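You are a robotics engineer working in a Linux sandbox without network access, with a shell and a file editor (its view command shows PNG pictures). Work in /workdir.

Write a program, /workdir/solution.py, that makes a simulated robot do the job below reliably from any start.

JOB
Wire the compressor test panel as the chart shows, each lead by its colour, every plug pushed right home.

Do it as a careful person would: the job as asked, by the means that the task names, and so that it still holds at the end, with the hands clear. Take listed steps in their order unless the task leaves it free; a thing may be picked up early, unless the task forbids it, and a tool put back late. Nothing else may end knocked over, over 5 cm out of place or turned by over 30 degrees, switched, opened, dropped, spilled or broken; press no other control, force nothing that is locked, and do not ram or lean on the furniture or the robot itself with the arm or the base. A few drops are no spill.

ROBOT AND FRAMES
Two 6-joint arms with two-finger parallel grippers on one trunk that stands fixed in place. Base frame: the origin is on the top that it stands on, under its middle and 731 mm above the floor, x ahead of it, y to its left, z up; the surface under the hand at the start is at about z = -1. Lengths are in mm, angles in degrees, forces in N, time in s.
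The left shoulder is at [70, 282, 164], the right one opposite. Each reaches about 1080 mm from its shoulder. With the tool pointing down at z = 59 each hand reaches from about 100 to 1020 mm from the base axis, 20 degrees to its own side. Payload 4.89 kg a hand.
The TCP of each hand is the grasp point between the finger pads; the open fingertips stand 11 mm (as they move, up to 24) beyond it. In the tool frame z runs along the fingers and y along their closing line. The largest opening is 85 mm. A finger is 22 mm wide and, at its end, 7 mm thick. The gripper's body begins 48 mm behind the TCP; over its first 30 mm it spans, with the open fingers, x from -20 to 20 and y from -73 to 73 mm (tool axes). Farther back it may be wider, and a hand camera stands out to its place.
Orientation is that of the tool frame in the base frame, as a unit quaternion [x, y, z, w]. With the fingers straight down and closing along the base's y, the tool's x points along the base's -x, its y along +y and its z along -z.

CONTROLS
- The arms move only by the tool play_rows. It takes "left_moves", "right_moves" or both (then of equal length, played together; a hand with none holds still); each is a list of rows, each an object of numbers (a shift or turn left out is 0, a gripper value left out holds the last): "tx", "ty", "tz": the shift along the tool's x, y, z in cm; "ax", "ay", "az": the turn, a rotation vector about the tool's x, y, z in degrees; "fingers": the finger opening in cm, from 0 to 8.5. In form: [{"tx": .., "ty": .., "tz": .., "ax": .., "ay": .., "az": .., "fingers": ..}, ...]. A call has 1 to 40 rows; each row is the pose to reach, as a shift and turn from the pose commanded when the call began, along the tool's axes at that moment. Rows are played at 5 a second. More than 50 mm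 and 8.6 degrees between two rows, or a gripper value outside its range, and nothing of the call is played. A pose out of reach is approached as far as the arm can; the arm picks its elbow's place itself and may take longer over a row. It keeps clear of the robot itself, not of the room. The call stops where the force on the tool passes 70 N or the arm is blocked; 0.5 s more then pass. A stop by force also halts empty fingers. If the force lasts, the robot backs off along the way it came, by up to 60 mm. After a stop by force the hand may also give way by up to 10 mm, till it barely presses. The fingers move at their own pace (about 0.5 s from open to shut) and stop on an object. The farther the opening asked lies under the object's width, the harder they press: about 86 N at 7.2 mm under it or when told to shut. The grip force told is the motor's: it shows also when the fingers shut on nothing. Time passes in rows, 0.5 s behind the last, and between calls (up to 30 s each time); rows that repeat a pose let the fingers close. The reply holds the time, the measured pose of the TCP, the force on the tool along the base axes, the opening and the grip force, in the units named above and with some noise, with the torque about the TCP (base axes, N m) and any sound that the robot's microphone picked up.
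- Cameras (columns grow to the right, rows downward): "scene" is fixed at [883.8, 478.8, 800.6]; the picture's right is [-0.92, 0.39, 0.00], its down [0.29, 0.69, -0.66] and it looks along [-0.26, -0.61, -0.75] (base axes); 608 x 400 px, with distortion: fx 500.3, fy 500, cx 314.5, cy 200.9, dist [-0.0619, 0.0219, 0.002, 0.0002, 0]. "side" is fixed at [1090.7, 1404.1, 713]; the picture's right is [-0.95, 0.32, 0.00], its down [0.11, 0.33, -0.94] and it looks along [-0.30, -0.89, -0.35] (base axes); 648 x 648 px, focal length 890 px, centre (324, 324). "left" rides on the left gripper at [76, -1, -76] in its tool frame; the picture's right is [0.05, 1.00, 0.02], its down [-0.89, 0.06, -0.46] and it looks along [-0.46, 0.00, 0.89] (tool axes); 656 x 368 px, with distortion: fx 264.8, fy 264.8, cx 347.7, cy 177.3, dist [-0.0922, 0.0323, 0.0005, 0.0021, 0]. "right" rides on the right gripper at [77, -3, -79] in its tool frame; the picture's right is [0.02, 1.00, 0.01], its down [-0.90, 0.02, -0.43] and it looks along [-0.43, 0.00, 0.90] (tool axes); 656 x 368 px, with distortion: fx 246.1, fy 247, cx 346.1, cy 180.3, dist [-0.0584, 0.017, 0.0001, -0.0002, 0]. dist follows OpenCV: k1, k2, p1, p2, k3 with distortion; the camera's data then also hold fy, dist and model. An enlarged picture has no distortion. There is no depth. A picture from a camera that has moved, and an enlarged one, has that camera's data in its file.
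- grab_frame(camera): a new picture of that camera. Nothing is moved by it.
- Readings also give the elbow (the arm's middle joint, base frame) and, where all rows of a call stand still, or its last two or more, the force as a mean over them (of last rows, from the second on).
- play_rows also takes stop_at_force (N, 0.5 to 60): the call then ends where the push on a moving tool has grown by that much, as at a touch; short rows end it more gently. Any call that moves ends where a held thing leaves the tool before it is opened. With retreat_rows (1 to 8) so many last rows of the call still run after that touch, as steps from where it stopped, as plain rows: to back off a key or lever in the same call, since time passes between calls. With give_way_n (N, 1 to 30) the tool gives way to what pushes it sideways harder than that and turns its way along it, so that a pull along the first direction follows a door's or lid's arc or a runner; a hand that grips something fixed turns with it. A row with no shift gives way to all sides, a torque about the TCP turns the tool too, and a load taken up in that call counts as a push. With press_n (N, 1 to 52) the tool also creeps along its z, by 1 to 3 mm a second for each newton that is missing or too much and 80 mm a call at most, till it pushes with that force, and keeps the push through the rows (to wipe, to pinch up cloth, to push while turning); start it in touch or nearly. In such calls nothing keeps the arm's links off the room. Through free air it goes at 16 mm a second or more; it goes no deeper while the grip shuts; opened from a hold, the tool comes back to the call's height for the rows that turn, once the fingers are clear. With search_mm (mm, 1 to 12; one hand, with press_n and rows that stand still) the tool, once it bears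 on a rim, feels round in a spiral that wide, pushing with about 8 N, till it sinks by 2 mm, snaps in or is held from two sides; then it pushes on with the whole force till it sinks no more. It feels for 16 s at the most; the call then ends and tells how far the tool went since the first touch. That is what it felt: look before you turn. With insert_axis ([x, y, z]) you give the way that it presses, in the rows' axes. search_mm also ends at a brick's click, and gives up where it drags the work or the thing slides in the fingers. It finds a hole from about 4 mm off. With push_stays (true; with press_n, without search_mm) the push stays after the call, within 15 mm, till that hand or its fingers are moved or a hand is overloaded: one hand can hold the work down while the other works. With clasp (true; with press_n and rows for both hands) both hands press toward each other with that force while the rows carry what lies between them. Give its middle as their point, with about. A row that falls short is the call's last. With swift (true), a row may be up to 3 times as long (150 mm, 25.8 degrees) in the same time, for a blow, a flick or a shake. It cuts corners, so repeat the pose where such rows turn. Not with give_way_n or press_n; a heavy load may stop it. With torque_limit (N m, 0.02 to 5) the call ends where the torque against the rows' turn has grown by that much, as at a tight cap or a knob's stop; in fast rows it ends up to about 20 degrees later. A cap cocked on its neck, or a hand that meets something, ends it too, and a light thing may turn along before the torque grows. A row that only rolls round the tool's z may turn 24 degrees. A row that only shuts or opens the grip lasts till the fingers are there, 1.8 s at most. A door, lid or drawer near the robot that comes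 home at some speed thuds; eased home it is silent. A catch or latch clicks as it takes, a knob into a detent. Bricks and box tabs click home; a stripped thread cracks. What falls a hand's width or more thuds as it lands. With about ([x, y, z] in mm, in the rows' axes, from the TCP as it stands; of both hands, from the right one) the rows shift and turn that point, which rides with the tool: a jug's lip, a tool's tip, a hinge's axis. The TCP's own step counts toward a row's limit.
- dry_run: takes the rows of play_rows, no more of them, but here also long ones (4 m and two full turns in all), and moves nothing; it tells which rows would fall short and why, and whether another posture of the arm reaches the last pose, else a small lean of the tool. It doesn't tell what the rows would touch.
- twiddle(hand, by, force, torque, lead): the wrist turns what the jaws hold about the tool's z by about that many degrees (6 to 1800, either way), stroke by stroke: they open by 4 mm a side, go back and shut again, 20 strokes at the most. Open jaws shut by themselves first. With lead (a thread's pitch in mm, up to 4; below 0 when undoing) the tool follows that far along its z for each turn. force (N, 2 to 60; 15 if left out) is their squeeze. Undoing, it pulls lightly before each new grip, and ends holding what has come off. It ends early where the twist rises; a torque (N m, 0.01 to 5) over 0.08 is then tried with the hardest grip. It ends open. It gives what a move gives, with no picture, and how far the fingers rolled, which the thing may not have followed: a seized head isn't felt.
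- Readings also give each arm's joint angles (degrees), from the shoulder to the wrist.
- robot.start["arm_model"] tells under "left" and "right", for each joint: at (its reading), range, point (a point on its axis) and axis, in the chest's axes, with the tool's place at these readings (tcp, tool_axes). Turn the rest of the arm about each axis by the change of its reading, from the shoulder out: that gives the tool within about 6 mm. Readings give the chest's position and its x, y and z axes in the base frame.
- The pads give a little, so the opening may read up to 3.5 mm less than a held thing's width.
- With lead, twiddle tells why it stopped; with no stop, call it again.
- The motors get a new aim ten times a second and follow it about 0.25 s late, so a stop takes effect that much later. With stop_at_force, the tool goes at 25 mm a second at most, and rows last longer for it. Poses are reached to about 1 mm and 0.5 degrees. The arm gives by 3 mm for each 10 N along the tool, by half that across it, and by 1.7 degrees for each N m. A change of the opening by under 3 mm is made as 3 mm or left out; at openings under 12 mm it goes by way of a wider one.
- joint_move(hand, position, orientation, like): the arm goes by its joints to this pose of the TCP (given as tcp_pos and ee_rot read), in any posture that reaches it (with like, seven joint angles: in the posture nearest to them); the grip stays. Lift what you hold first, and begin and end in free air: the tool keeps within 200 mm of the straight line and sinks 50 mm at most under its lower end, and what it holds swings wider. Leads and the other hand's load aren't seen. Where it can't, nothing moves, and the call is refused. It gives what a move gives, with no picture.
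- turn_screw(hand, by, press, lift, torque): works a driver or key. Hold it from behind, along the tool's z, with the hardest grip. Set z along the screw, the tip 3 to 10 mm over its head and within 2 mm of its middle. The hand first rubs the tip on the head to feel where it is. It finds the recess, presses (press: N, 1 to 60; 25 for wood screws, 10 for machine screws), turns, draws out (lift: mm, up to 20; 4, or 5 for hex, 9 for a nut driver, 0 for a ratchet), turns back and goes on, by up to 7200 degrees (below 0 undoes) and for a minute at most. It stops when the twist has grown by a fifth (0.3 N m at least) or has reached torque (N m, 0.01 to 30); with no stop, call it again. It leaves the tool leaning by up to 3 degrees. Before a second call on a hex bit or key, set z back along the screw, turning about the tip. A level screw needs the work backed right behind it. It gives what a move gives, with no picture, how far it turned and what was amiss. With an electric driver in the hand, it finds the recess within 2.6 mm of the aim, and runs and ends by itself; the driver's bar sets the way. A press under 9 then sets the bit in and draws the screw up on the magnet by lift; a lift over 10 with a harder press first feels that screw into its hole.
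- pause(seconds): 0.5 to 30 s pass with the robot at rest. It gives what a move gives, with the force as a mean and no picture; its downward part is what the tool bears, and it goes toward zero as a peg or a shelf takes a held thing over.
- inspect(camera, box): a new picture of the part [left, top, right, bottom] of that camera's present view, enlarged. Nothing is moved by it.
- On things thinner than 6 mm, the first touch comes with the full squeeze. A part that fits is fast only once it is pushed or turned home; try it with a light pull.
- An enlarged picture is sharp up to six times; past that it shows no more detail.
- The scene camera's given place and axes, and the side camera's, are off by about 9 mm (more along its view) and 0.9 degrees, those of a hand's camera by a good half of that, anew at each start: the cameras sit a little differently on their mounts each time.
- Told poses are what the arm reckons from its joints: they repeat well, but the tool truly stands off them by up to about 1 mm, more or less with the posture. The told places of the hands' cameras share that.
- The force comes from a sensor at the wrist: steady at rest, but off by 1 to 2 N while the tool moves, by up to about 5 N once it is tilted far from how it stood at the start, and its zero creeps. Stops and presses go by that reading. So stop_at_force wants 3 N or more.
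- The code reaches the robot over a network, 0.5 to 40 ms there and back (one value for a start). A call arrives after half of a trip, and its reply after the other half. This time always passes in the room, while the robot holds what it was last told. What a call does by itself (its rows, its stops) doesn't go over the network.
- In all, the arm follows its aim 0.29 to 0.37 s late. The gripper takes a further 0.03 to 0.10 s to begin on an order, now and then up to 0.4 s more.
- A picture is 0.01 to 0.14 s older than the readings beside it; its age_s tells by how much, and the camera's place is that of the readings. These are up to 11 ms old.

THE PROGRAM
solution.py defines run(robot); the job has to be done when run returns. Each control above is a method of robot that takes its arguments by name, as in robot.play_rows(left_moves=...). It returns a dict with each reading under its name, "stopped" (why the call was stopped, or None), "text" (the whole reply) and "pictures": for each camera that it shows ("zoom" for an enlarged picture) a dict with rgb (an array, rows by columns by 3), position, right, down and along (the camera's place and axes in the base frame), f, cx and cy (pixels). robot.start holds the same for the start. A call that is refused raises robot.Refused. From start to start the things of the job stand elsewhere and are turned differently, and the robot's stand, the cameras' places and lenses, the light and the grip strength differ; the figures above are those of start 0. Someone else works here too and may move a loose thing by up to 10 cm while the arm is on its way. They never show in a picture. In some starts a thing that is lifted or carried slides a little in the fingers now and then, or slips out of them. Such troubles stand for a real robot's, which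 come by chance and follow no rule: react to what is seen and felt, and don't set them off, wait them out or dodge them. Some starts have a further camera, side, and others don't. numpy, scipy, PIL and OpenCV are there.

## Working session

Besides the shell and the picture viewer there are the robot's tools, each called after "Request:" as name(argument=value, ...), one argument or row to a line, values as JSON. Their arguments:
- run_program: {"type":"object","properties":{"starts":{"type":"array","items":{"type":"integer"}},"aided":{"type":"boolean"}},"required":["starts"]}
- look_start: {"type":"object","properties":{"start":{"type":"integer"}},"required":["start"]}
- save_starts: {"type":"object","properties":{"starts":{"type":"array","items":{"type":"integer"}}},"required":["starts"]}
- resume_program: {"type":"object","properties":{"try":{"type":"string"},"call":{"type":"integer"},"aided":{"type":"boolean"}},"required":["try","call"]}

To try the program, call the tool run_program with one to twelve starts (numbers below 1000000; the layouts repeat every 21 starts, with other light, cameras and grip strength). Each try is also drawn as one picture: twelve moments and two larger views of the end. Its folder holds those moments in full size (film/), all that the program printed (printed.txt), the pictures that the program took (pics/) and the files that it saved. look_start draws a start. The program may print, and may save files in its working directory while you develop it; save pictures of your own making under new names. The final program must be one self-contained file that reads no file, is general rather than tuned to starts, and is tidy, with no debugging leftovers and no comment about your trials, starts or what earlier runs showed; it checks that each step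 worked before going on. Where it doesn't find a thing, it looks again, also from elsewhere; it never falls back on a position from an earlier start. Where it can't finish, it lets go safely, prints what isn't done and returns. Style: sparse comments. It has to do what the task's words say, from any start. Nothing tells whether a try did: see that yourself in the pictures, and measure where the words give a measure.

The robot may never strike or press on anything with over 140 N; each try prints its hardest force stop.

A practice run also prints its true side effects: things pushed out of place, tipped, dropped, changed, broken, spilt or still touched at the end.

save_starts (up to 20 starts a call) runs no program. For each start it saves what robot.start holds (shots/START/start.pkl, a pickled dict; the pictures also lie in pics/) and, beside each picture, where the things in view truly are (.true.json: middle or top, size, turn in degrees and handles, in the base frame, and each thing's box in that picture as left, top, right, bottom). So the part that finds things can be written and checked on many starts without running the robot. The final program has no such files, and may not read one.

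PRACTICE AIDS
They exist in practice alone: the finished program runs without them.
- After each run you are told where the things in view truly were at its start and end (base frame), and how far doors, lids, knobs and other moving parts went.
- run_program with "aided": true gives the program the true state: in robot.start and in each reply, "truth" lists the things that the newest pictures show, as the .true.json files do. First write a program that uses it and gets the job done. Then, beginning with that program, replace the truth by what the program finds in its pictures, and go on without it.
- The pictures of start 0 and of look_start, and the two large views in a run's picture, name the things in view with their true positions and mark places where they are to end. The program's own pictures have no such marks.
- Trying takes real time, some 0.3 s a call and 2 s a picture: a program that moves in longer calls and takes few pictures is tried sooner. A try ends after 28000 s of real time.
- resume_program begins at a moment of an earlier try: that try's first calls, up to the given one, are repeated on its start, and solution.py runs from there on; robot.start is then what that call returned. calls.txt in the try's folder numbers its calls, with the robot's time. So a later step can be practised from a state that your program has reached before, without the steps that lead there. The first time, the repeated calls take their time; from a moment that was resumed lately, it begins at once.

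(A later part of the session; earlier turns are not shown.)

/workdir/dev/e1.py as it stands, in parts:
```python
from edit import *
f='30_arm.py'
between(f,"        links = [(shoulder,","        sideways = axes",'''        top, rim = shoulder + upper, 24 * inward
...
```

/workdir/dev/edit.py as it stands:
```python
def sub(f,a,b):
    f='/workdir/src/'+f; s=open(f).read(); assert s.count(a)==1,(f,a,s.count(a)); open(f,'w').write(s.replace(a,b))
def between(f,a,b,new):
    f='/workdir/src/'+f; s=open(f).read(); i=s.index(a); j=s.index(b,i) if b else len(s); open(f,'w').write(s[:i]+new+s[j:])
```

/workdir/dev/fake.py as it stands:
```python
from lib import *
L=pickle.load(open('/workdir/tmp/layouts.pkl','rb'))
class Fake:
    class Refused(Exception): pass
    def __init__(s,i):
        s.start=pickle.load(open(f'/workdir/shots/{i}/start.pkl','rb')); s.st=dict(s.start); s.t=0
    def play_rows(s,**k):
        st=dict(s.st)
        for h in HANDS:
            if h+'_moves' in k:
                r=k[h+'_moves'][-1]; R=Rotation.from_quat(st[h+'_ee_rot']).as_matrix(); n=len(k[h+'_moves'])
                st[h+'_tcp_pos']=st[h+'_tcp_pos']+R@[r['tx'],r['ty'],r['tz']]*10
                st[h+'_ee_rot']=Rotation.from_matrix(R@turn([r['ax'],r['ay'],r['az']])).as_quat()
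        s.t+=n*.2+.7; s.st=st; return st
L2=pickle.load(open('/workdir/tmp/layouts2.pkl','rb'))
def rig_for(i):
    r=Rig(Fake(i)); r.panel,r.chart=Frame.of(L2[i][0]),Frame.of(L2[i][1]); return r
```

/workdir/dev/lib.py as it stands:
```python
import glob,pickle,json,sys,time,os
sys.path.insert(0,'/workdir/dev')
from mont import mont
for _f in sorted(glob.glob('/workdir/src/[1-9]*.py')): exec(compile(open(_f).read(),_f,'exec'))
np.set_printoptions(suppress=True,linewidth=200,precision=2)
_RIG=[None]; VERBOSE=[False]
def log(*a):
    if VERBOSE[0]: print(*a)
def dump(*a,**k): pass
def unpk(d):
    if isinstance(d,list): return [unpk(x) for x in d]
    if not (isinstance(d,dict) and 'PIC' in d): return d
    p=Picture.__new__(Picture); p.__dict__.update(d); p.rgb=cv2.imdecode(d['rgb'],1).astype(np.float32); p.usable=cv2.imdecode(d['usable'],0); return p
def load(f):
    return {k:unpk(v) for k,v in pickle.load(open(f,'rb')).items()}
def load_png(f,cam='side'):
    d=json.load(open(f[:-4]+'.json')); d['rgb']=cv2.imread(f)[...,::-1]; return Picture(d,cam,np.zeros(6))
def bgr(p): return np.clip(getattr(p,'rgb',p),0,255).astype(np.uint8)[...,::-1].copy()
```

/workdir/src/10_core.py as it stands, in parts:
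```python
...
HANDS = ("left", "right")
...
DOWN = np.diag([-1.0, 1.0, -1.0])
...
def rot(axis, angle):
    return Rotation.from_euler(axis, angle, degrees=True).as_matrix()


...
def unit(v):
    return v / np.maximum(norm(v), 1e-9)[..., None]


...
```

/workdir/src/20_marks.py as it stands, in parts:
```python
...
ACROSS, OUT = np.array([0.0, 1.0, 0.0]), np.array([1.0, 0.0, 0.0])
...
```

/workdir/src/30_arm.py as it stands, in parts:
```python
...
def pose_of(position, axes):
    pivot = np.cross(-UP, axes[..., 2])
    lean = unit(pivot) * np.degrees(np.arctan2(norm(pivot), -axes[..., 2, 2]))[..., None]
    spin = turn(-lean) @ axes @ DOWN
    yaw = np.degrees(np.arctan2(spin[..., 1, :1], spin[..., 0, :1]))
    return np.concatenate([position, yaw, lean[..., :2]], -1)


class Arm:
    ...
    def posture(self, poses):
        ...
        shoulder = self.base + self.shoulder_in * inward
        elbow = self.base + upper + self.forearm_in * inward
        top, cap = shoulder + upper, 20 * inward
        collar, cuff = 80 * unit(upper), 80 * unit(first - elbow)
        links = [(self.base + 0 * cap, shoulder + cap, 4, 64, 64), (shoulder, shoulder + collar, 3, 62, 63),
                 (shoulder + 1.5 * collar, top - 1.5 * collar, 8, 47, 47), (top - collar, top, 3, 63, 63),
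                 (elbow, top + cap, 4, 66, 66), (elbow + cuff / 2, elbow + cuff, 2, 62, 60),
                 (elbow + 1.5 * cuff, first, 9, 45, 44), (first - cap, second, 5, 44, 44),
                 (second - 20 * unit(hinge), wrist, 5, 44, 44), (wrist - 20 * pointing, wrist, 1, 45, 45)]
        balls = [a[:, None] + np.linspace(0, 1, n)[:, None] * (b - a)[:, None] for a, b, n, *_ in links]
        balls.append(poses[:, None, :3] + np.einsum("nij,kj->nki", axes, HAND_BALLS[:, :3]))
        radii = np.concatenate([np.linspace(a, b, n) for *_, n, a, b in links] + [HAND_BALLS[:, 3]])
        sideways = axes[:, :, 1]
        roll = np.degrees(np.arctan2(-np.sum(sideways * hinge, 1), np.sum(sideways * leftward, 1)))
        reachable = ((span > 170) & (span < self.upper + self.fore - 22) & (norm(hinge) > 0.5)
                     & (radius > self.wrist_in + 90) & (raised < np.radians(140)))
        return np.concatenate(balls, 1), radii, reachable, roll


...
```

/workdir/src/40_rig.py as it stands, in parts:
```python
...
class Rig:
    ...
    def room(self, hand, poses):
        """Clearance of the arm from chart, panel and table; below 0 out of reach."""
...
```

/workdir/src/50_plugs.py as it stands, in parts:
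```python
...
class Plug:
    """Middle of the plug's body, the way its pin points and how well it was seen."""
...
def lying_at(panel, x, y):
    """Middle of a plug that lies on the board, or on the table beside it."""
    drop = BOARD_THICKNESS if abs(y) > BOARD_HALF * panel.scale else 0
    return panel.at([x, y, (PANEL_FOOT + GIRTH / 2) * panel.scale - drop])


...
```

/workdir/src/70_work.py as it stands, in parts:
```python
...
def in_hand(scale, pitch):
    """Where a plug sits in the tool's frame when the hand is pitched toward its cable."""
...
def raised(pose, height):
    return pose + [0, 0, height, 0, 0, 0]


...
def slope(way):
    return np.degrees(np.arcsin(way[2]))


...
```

View /workdir/tmp/m.png

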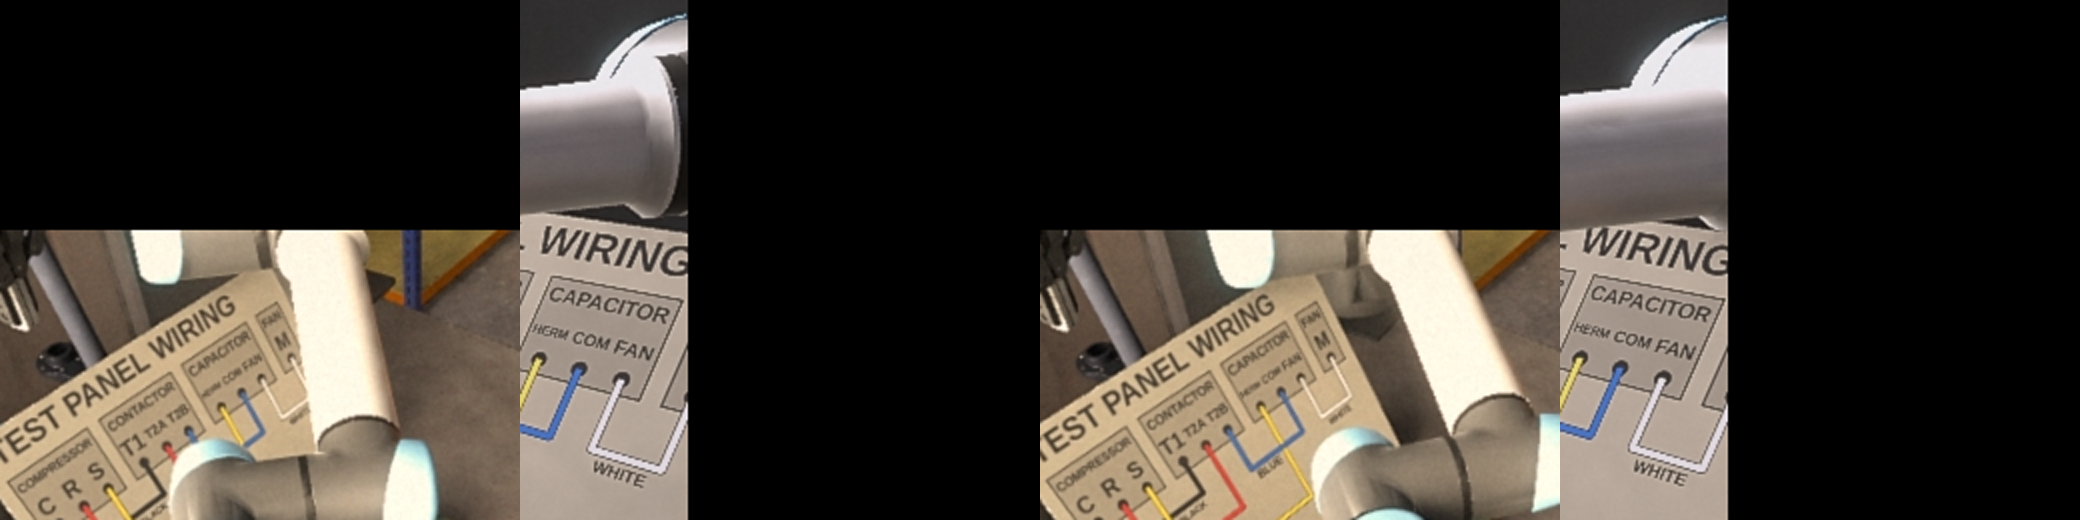

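```bash
cd /workdir
cd dev; python - <<'EOF'
from edit import *
sub('30_arm.py','''(wrist - 20 * pointing, wrist, 1, 45, 45)]
''','''(wrist - 20 * pointing, wrist, 1, 45, 45)]
        # The housings at the upper arm's ends are square.
        front, half = 49 * np.cross(leftward, unit(upper)), 49 * inward
        low, high = shoulder + 1.15 * collar + front, top - 1.15 * collar + front
        links += [(low - half, low + half, 6, 15, 15), (high - half, high + half, 5, 16, 16),
                  (high - half + collar / 4, top + front - half, 4, 16, 16)]
''')
sub('30_arm.py','self.upper + self.fore - 22','self.upper + self.fore - 16')
EOF
python - <<'EOF'
from fake import *
print(rig_for(12).room('left',np.array([[484.36,-347.44,38,40.13,4.47,-5.3]])))
def gp(plug,held,twist,roll):
    heading = np.degrees(np.arctan2(-plug.way[1], -plug.way[0]))
    axes = rot("z", heading + twist) @ rot('x',roll) @ DOWN @ rot("y", slope(plug.way) + slope(held.way))
    return pose_of(plug.centre - axes @ held.centre, axes)
rnd=np.random.default_rng(0)
for k in (12,13,15,4):
    r=rig_for(k); P=r.panel; R=[]
    opts=np.array(list(itertools.product((0,16,32,-12,-20,-30,-40),(0,-20,20,-40,40),(0,-9,9))))
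    for n in range(60):
        x,y,yaw=rnd.uniform(28,110),rnd.uniform(-232,-140),rnd.uniform(-55,45)
        plug=Plug(None,lying_at(P,x,y),P.axes@rot('z',yaw)@-OUT)
        ps=np.array([gp(plug,in_hand(P.scale,p),t,ro) for p,t,ro in opts])
        R.append([np.minimum(r.room(h,ps),r.room(h,raised(ps,45)))>4 for h in HANDS])
    R=np.array(R); p,t,ro=opts.T
    for name,m in (('old',(p>=-12)&(abs(t)<=20)&(ro==0)),('-20',(p>=-20)&(abs(t)<=20)&(ro==0)),('-40',(abs(t)<=20)&(ro==0)),('-40 tw40',ro==0),('-20 roll',(p>=-20)&(abs(t)<=20)),('all',p<99)):
        print(k,name,R[:,:,m].any(2).mean(0),R[:,:,m].any((1,2)).mean().round(2),end=' | ')
    print()
EOF
```

```text
[-2.95]
12 old [0.53 0.  ] 0.53 | 12 -20 [0.75 0.  ] 0.75 | 12 -40 [0.82 0.  ] 0.82 | 12 -40 tw40 [0.88 0.  ] 0.88 | 12 -20 roll [0.88 0.  ] 0.88 | 12 all [0.93 0.  ] 0.93 | 
13 old [0.92 0.  ] 0.92 | 13 -20 [0.97 0.  ] 0.97 | 13 -40 [1. 0.] 1.0 | 13 -40 tw40 [1. 0.] 1.0 | 13 -20 roll [1. 0.] 1.0 | 13 all [1. 0.] 1.0 | 
15 old [0.78 0.  ] 0.78 | 15 -20 [0.82 0.  ] 0.82 | 15 -40 [0.82 0.  ] 0.82 | 15 -40 tw40 [0.93 0.  ] 0.93 | 15 -20 roll [0.95 0.  ] 0.95 | 15 all [0.98 0.  ] 0.98 | 
4 old [1.   0.87] 1.0 | 4 -20 [1.  0.9] 1.0 | 4 -40 [1.  0.9] 1.0 | 4 -40 tw40 [1.   0.97] 1.0 | 4 -20 roll [1.   0.98] 1.0 | 4 all [1. 1.] 1.0 | 
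```

```bash
cd /workdir && ls && wc -l src/* && cat build.sh
```

```text
build.sh
dev
lg.sh
pics
runs
shots
solution.py
src
start0
tmp
   17 src/05_debug.txt
  132 src/10_core.py
  188 src/20_marks.py
  115 src/30_arm.py
  222 src/40_rig.py
  288 src/50_plugs.py
  166 src/60_setup.py
  146 src/70_work.py
  472 src/80_job.py
 1746 total
#!/bin/bash
# build.sh dev [extra files] | final
cd /workdir
if [ "$1" = final ]; then cat src/[1-9]*.py | grep -v '#D$' > solution.py
else shift; cat src/[1-9]*.py src/05_debug.txt "$@" > solution.py; fi
python -c "import ast;ast.parse(open('solution.py').read())" && wc -l solution.py
```

```bash
cd /workdir && cat src/10_core.py src/30_arm.py src/40_rig.py
```

```text
"""Wire the compressor test panel as its chart shows.

One hand holds the loose panel down while the other pushes each plug home.
Lengths are in mm and angles in degrees. Drawings of the panel and the plugs
are in their own units; the scale is measured.
"""
import itertools
from collections import Counter, namedtuple

import cv2
import numpy as np
from scipy.optimize import least_squares, linear_sum_assignment
from scipy.spatial.transform import Rotation

HANDS = ("left", "right")
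OTHER = {"left": "right", "right": "left"}
SIDE = {"left": 1, "right": -1}
COLOURS = ("black", "red", "yellow", "blue", "white")
UP = np.array([0.0, 0.0, 1.0])
DOWN = np.diag([-1.0, 1.0, -1.0])
FINGERTIP = 24.0


class Failed(Exception):
    pass


# ---------------------------------------------------------------- geometry

def rot(axis, angle):
    return Rotation.from_euler(axis, angle, degrees=True).as_matrix()


def turn(vector):
    matrices = Rotation.from_rotvec(np.reshape(vector, (-1, 3)), degrees=True).as_matrix()
    return matrices.reshape(*np.shape(vector), 3)


def rotvec(matrix):
    return Rotation.from_matrix(matrix).as_rotvec(degrees=True)


def norm(v):
    return np.linalg.norm(v, axis=-1)


def unit(v):
    return v / np.maximum(norm(v), 1e-9)[..., None]


def wrap(angle):
    return (angle + 180) % 360 - 180


def blur(image, sigma):
    return cv2.GaussianBlur(image, (0, 0), sigma)


class Frame:
    """Place, heading and scale of a thing that stands level."""

    def __init__(self, origin, yaw, scale=1.0):
        self.origin = np.array(origin, float)
        self.yaw, self.scale = float(yaw), float(scale)
        c, s = np.cos(np.radians(yaw)), np.sin(np.radians(yaw))
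        self.axes = np.array([[c, -s, 0], [s, c, 0], [0, 0, 1]])

    def at(self, mm):
        return self.origin + np.asarray(mm, float) @ self.axes.T

    def drawn(self, units):
        return self.at(np.asarray(units, float) * self.scale)

    def local(self, points):
        return (points - self.origin) @ self.axes

    def vector(self):
        return np.r_[self.origin, self.yaw, self.scale]

    @staticmethod
    def of(vector):
        return Frame(vector[:3], vector[3], vector[4])


class Picture:
    """A picture and its camera; fix is the mount's error, refined in place."""

    def __init__(self, data, camera, fix):
        self.camera, self.fix = camera, fix
        self.rgb = np.asarray(data["rgb"]).astype(np.float32)
        self.told_eye = np.array(data["position"], float)
        axes = np.stack([data["right"], data["down"], data["along"]], 1)
        self.told_axes = Rotation.from_matrix(axes).as_matrix()
        self.focal = np.array([data["f"], data.get("fy", data["f"])])
        self.centre = np.array([data["cx"], data["cy"]])
        self.dist = data.get("dist")
        self.size = np.array(self.rgb.shape[1::-1])
        self.usable = np.ones(self.rgb.shape[:2], np.uint8)

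    def pose(self, fix=None):
        fix = self.fix if fix is None else fix
        return (self.told_eye + self.told_axes @ fix[:3],
                self.told_axes @ cv2.Rodrigues(np.radians(fix[3:]))[0])

    def lens(self, q):
        depth = np.maximum(q[..., 2], 1.0)
        x, y = q[..., 0] / depth, q[..., 1] / depth
        if self.dist is not None:
            k1, k2, p1, p2 = (float(k) for k in self.dist[:4])
            x, y = np.clip(x, -3, 3), np.clip(y, -3, 3)
            r = x * x + y * y
            gain = 1 + k1 * r + k2 * r * r
            x, y = (x * gain + 2 * p1 * x * y + p2 * (r + 2 * x * x),
                    y * gain + 2 * p2 * x * y + p1 * (r + 2 * y * y))
        return np.stack([x, y], -1) * self.focal + self.centre

    def project(self, points, fix=None):
        eye, axes = self.pose(fix)
        return self.lens((points - eye) @ axes)

    def sample(self, points, image=None):
        """Values at a grid of points, and where they are in view."""
        where = self.project(points).astype(np.float32)
        values = cv2.remap(self.rgb if image is None else image, where, None,
                           cv2.INTER_LINEAR, borderMode=cv2.BORDER_REPLICATE)
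        return values, cv2.remap(self.usable, where, None, cv2.INTER_NEAREST) > 0


def grid(centre, across, down, columns, rows):
    u = np.arange(columns) - (columns - 1) / 2
    v = np.arange(rows) - (rows - 1) / 2
    return centre + u[None, :, None] * across + v[:, None, None] * down


# ------------------------------------------------------------ arm geometry
# A pose is (x, y, z, yaw, lean about base x, lean about base y).

FINGER_BALLS = np.array([(0, side * y, z, radius) for side in (-1, 1) for y, z, radius in
                         ((7, 12, 15), (9, -8, 16), (20, -30, 21), (43, -62, 24), (12, -70, 30))], float)
HAND_BALLS = np.array([(85, 0, -103, 25), (52, 0, -118, 15), (-42, 0, -103, 26), (0, 0, -120, 43),
                       (0, 0, -155, 43), (0, 0, -190, 43), (0, 0, -228, 45), (0, 0, -262, 45),
                       *FINGER_BALLS])


def tool_axes(poses):
    zero = np.zeros_like(poses[..., 0])
    lean = turn(np.stack([poses[..., 4], poses[..., 5], zero], -1))
    return lean @ turn(np.stack([zero, zero, poses[..., 3]], -1)) @ DOWN


def pose_of(position, axes):
    pivot = np.cross(-UP, axes[..., 2])
    lean = unit(pivot) * np.degrees(np.arctan2(norm(pivot), -axes[..., 2, 2]))[..., None]
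    spin = turn(-lean) @ axes @ DOWN
    yaw = np.degrees(np.arctan2(spin[..., 1, :1], spin[..., 0, :1]))
    return np.concatenate([position, yaw, lean[..., :2]], -1)


class Arm:
    """Where the links are for given tool poses, elbow up and wrist forward."""

    def __init__(self, hand, start):
        model = start["arm_model"][hand]
        points = np.array(model["point"], float)
        self.side = SIDE[hand]
        inward = -self.side * np.array(model["axis"][1])
        offsets = (points - points[0]) @ inward
        flat = points - offsets[:, None] * inward
        self.base = points[0] + start["chest position"]
        self.shoulder_in, self.forearm_in, self.wrist_in = offsets[[1, 3, 5]]
        self.upper, self.fore = norm(flat[3] - flat[1]), norm(flat[4] - flat[3])
        self.link, self.tool = np.abs(np.array(model["axis"][5:7]) @ (model["tcp"] - points[5]))

    def posture(self, poses):
        """Ball centres and radii, whether each pose is in reach, and the wrist's roll."""
        axes = tool_axes(poses)
        pointing = axes[:, :, 2]
        wrist = poses[:, :3] - self.tool * pointing
        out = wrist - self.base
        radius = np.maximum(norm(out[:, :2]), self.wrist_in + 1)
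        heading = np.arctan2(out[:, 1], out[:, 0]) + self.side * np.arcsin(self.wrist_in / radius)
        ahead = np.stack([np.cos(heading), np.sin(heading), 0 * heading], 1)
        leftward = np.cross(UP, ahead)
        inward = -self.side * leftward
        hinge = np.cross(pointing, leftward)
        second = wrist - self.link * unit(hinge)
        first = second - (self.wrist_in - self.forearm_in) * inward
        run, rise = np.sum((first - self.base) * ahead, 1), first[:, 2] - self.base[2]
        span = np.hypot(run, rise)
        bend = (self.upper ** 2 + span ** 2 - self.fore ** 2) / (2 * self.upper * span)
        raised = np.arctan2(rise, run) + np.arccos(np.clip(bend, -1, 1))
        upper = self.upper * (np.cos(raised)[:, None] * ahead + np.sin(raised)[:, None] * UP)
        shoulder = self.base + self.shoulder_in * inward
        elbow = self.base + upper + self.forearm_in * inward
        top, cap = shoulder + upper, 20 * inward
        collar, cuff = 80 * unit(upper), 80 * unit(first - elbow)
        links = [(self.base + 0 * cap, shoulder + cap, 4, 64, 64), (shoulder, shoulder + collar, 3, 62, 63),
                 (shoulder + 1.5 * collar, top - 1.5 * collar, 8, 47, 47), (top - collar, top, 3, 63, 63),
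                 (elbow, top + cap, 4, 66, 66), (elbow + cuff / 2, elbow + cuff, 2, 62, 60),
                 (elbow + 1.5 * cuff, first, 9, 45, 44), (first - cap, second, 5, 44, 44),
                 (second - 20 * unit(hinge), wrist, 5, 44, 44), (wrist - 20 * pointing, wrist, 1, 45, 45)]
        # The housings at the upper arm's ends are square.
        front, half = 49 * np.cross(leftward, unit(upper)), 49 * inward
        low, high = shoulder + 1.15 * collar + front, top - 1.15 * collar + front
        links += [(low - half, low + half, 6, 15, 15), (high - half, high + half, 5, 16, 16),
                  (high - half + collar / 4, top + front - half, 4, 16, 16)]
        balls = [a[:, None] + np.linspace(0, 1, n)[:, None] * (b - a)[:, None] for a, b, n, *_ in links]
        balls.append(poses[:, None, :3] + np.einsum("nij,kj->nki", axes, HAND_BALLS[:, :3]))
        radii = np.concatenate([np.linspace(a, b, n) for *_, n, a, b in links] + [HAND_BALLS[:, 3]])
        sideways = axes[:, :, 1]
        roll = np.degrees(np.arctan2(-np.sum(sideways * hinge, 1), np.sum(sideways * leftward, 1)))
        reachable = ((span > 170) & (span < self.upper + self.fore - 16) & (norm(hinge) > 0.5)
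                     & (radius > self.wrist_in + 90) & (raised < np.radians(140)))
        return np.concatenate(balls, 1), radii, reachable, roll


def finger_outline(opening):
    """Points on the fingers and their links, in the tool's frame."""
    heights, points = (0, 6, 12, 40, 47, 92), []
    for height in np.linspace(0, 92, 20):
        half = opening / 2 + np.interp(height, heights, (7, 7, 14, 14, 29, 55))
        for y in np.linspace(-half, half, 7):
            x = 11 if height < 40 else 17.5 if height > 62 and abs(y) < 26 else 13.5
            points += [(x, y, FINGERTIP - height), (-x, y, FINGERTIP - height)]
    return np.array(points)


def finger_soles(opening):
    """Points on the sides of the fingers that meet things on the way down, tips first."""
    profile = ((0.5, 0), (2.7, 0), (4.9, 0), (7, 0), (9.5, 8), (12, 10), (14, 12),
               (4, 25), (14, 25), (4, 40), (14, 40), (21, 44), (29, 47))
    return np.array([(x, side * (opening / 2 + y), FINGERTIP - height) for y, height in profile
                     for x in np.linspace(-11, 11, 7) for side in (-1, 1)])


def box_distance(points, low, high):
    return norm(np.maximum(np.maximum(np.subtract(low, points), points - np.array(high)), 0))


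def panel_distance(points, panel):
    return panel.scale * box_distance(panel.local(points) / panel.scale, (-62, -164, -60), (0, 164, PANEL_TOP))


def chart_distance(points, chart):
    sheet = chart.local(points) @ np.stack([CHART_DOWN, ACROSS, np.cross(CHART_DOWN, ACROSS)], 1)
    size = np.array([CHART_LENGTH, CHART_HALF, 0]) * chart.scale
    return box_distance(sheet, (0, -size[1], -4), size)


# ----------------------------------------------------------------- motion

def stepped(start, waypoints, stride=45.0, spin=7.5):
    """Poses, or pairs of them, from start through the waypoints, no more than a row apart."""
    poses = []
    for a, b in zip([start, *waypoints], waypoints):
        size = max(norm((b - a)[..., :3]).max() / stride, norm((b - a)[..., 3:]).max() / spin)
        for count in itertools.count(max(1, int(np.ceil(size)))):
            leg = np.linspace(a, b, count + 1)
            axes = tool_axes(leg)
            if np.sum(axes[1:] * axes[:-1], (-1, -2)).min() > 1 + 2 * np.cos(np.radians(8.3)):
                break
        poses.append(leg[1:])
    return np.concatenate(poses)


def padded(poses, total):
    return np.asarray(poses)[np.minimum(np.arange(total), len(poses) - 1)]


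def crowding(gap, least):
    return np.where(gap > least, np.maximum(40 - gap, 0) ** 2 / 10, np.inf)


class Rig:
    """The robot, its cameras and the things that its arms must keep off."""

    def __init__(self, robot):
        self.robot, self.state = robot, robot.start
        self.arms = {hand: Arm(hand, robot.start) for hand in HANDS}
        self.fix = {camera: np.zeros(6) for camera in robot.start["pictures"]}
        self.first = {camera: Picture(data, camera, self.fix[camera])
                      for camera, data in robot.start["pictures"].items()}
        self.fixed_cameras = [camera for camera in self.first if camera not in HANDS]
        self.aim = {hand: self.measured(hand) for hand in HANDS}
        self.mount = {}
        for hand in HANDS:
            axes, picture = tool_axes(self.aim[hand]), self.first[hand]
            self.mount[hand] = ((picture.told_eye - self.aim[hand][:3]) @ axes, axes.T @ picture.told_axes)
        self.panel = self.chart = None
        self.sounds = []
        _RIG[0] = self  #D

    def unwound(self, hand, poses):
        """The poses with their yaw counted the way the wrist can turn."""
        result = np.array(poses, float).reshape(-1, 6)
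        roll = self.arms[hand].posture(result)[3]
        result[:, 3] = roll + wrap(result[:, 3] - roll)
        return result.reshape(np.shape(poses))

    def measured(self, hand):
        axes = Rotation.from_quat(self.state[hand + "_ee_rot"]).as_matrix()
        return self.unwound(hand, pose_of(self.state[hand + "_tcp_pos"], axes))

    def force(self, hand):
        return np.array(self.state[hand + "_ft_force"], float)

    def opening(self, hand):
        return self.state[hand + "_gripper_width"]

    def room(self, hand, poses):
        """Clearance of the arm from chart, panel and table; below 0 out of reach."""
        balls, radii, reachable, roll = self.arms[hand].posture(np.atleast_2d(poses))
        gap = chart_distance(balls, self.chart) - radii
        height = balls[..., 2] - self.panel.drawn(UP * PANEL_FOOT)[2]
        near = 4 * (np.minimum(panel_distance(balls, self.panel), height) - radii)
        near[:, -len(FINGER_BALLS):] = np.inf
        return np.where(reachable & (np.abs(roll) < 170), np.minimum(gap, near).min(1), -500.0)

    def apart(self, hand, poses, other_poses):
        """Clearance between the arms, pose by pose."""
        a, ra = self.arms[hand].posture(np.atleast_2d(poses))[:2]
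        b, rb = self.arms[OTHER[hand]].posture(np.atleast_2d(other_poses))[:2]
        squared = (np.sum(a * a, 2)[:, :, None] + np.sum(b * b, 2)[:, None]
                   - 2 * a @ b.transpose(0, 2, 1))
        return (np.sqrt(np.maximum(squared, 0)) - ra[:, None] - rb).min((1, 2))

    def choose(self, hand, poses, costs, others=(), least=6.0, least_apart=12.0):
        """Index and cost of the cheapest pose that leaves room, or (None, inf)."""
        poses = np.array(poses)
        costs = costs + crowding(self.room(hand, poses), least)
        best = (None, np.inf)
        for batch in np.array_split(np.argsort(costs), len(poses) // 80 + 1):
            if costs[batch[0]] >= best[1]:
                break
            total = costs[batch] + sum(crowding(self.apart(hand, poses[batch], other), least_apart)
                                       for other in others)
            if total.min() < best[1]:
                best = (batch[total.argmin()], total.min())
        return best

    def play(self, rows, fingers=None, **options):
        """Play one pose a row for each hand; returns why it stopped, or None."""
        count = max(len(poses) for poses in rows.values())
        rows = {hand: padded(poses, count) for hand, poses in rows.items()}
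        swing = max(norm(poses[:, 3:] - self.aim[hand][3:]).max() for hand, poses in rows.items())
        chunk = 40 if swing < 150 else 20
        for first in range(0, count, chunk):
            moves = {}
            for hand, poses in rows.items():
                part, axes = poses[first:first + chunk], tool_axes(self.aim[hand])
                values = np.c_[(part[:, :3] - self.aim[hand][:3]) @ axes / 10,
                               rotvec(axes.T @ tool_axes(part))]
                if hand in (fingers or {}):
                    values = np.c_[values, np.broadcast_to(fingers[hand], count)[first:first + chunk] / 10]
                moves[hand + "_moves"] = [dict(zip(("tx", "ty", "tz", "ax", "ay", "az", "fingers"), row))
                                          for row in values.round(4).tolist()]
            self.state = self.robot.play_rows(**moves, **options)
            self.sounds += [line for line in self.state["text"].splitlines() if line.startswith("heard")]
            stopped = self.state["stopped"]
            odd = [l for l in self.state["text"].splitlines() if not l.startswith(('time', 'left_', 'right_', 'chest', 'left joints', 'right joints', 'truth', 'stops so far'))]  #D
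            if odd: log('  ::', *[l[:260] for l in odd])  #D
            for hand, poses in rows.items():
                self.track(hand, poses[first:first + chunk][-1], stopped or "press_n" in options)
            if stopped:
                return stopped
        return None

    def track(self, hand, asked, cut_short):
        measured = self.measured(hand)
        off = measured - asked
        strayed = norm(self.force(hand)) < 3.5 and (norm(off[:3]) > 1.5 or norm(off[3:]) > 0.9)
        self.aim[hand] = measured if cut_short or strayed else asked

    def settle(self, hand):
        """Count further moves from where the hand has come to rest in free air."""
        self.aim[hand] = self.measured(hand)

    def move(self, hand, *waypoints, fingers=None, stride=45.0, rest=0, **options):
        """Move one hand straight through the waypoints."""
        poses = stepped(self.aim[hand], self.unwound(hand, waypoints), stride)
        return self.play({hand: padded(poses, len(poses) + rest)},
                         None if fingers is None else {hand: fingers}, **options)

    def clearances(self, pairs):
        left, right = pairs[:, 0], pairs[:, 1]
        return np.min([self.room("left", left), self.room("right", right), self.apart("left", left, right)], 1)

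    def find_way(self, start, goal, freedom):
        """Pairs of poses that lead both arms from start to goal, searched from both ends."""
        needed = np.minimum([15, 15, 20], self.clearances(np.array([start, goal])) - 3)

        def free(a, b):
            return np.all(self.clearances(stepped(a, [b], 30)) >= needed)

        if free(start, goal):
            return [goal]
        trees, random = ([[start]], [[goal]]), np.random.default_rng(0)
        for attempt in range(900):
            own, others = trees[attempt % 2], trees[1 - attempt % 2]
            path = own[int(len(own) * random.random() ** 3)]
            step = random.normal(size=(2, 6)) * [60, 60, 50, 25, 12, 12] * freedom * min(0.5 + attempt / 100, 1.3)
            via = path[-1] + step + (others[0][0] - path[-1]) * random.random((2, 6)) ** 2
            via[:, 2] = np.maximum(via[:, 2], np.minimum(start[:, 2], goal[:, 2]) + 20 * freedom[:, 0])
            via = np.where(random.random((2, 1)) < 0.25, path[-1], via)
            if free(path[-1], via):
                own.append(path + [via])
                nearest = min(others, key=lambda other: norm(other[-1] - via).sum())
                for other in (others[0], nearest):
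                    if free(via, other[-1]):
                        return (own[-1] + other[::-1])[::-1 if attempt % 2 else 1][1:]
        raise Failed("no free way for the arms")

    def travel(self, ways, fingers=None, rest=1, carrying=None):
        """Move the hands through free air, from waypoint to waypoint together."""
        count = max(len(way) for way in ways.values())
        goals = np.stack([padded(self.unwound(hand, ways.get(hand, [self.aim[hand]])), count)
                          for hand in HANDS], 1)
        freedom = np.array([[0.3 if hand == carrying else 1.0] for hand in HANDS])
        way = [np.array([self.aim[hand] for hand in HANDS])]
        for goal in goals:
            way += self.find_way(way[-1], goal, freedom)
        rows = stepped(way[0], way[1:])
        if len(way) > count + 1 or self.clearances(rows).min() < 3: log('  way', len(way) - 1 - count, len(rows), self.clearances(rows))  #D
        return self.play(dict(zip(HANDS, padded(rows, len(rows) + rest).swapaxes(0, 1))), fingers)

    def camera_poses(self, hand, eyes, targets, yaws):
        """Tool poses that put the hand's camera at eyes, with targets seen above the fingers."""
        offset, mount = self.mount[hand]
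        level = turn(np.outer(yaws, UP)) @ DOWN
        sight, wanted = level @ mount @ unit(np.array([0, -0.15, 1.0])), unit(targets - eyes)
        angles = np.degrees(np.arccos(np.clip(np.sum(sight * wanted, 1), -1, 1)))
        axes = turn(unit(np.cross(sight, wanted)) * angles[:, None]) @ level
        return pose_of(eyes - axes @ offset, axes)

    def shoot(self, camera, points=None):
        """A new picture, enlarged to the points if they are given and in view."""
        box = None if points is None else self.box_round(camera, np.array(points))
        reply = self.robot.inspect(camera=camera, box=box) if box else self.robot.grab_frame(camera=camera)
        picture = Picture(reply["pictures"]["zoom" if box else camera], camera, self.fix[camera])
        picture.truth = reply.get('truth')  #D
        if camera in HANDS:
            self.mask_fingers(picture)
        return picture

    def box_round(self, camera, points):
        lens = self.first[camera]
        eye, axes = lens.told_eye, lens.told_axes
        if camera in HANDS:
            pose = self.measured(camera)
            offset, mount = self.mount[camera]
            axes = tool_axes(pose) @ mount
            eye = pose[:3] + tool_axes(pose) @ offset + axes @ self.fix[camera][:3]
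        pixels = np.clip(lens.lens((points - eye) @ axes), 0, lens.size)
        low, high = pixels.min(0), pixels.max(0)
        if np.any(high - low < 4):
            return None
        half = lens.size * np.clip(np.max((high - low) / lens.size), 1 / 6, 1) / 2
        middle = np.clip((low + high) / 2, half, lens.size - half)
        return [int(v) for v in (*(middle - half), *(middle + half))]

    def mask_fingers(self, picture):
        pose, inner = self.measured(picture.camera), self.opening(picture.camera) / 2 - 4
        tip = FINGERTIP + 4 - 13 * (self.opening(picture.camera) / 85) ** 3
        for side in (-1, 1):
            for outline in ([(inner, tip), (inner + 24, tip), (inner + 24, -20), (inner, -20)],
                            [(inner - 5, -8), (inner + 30, -8), (85, -50), (0, -50)]):
                corners = np.array([(x, side * y, z) for x in (-17, 17) for y, z in outline])
                pixels = picture.project(pose[:3] + corners @ tool_axes(pose).T)
                cv2.fillConvexPoly(picture.usable, cv2.convexHull(pixels.astype(np.int32)), 0)
```

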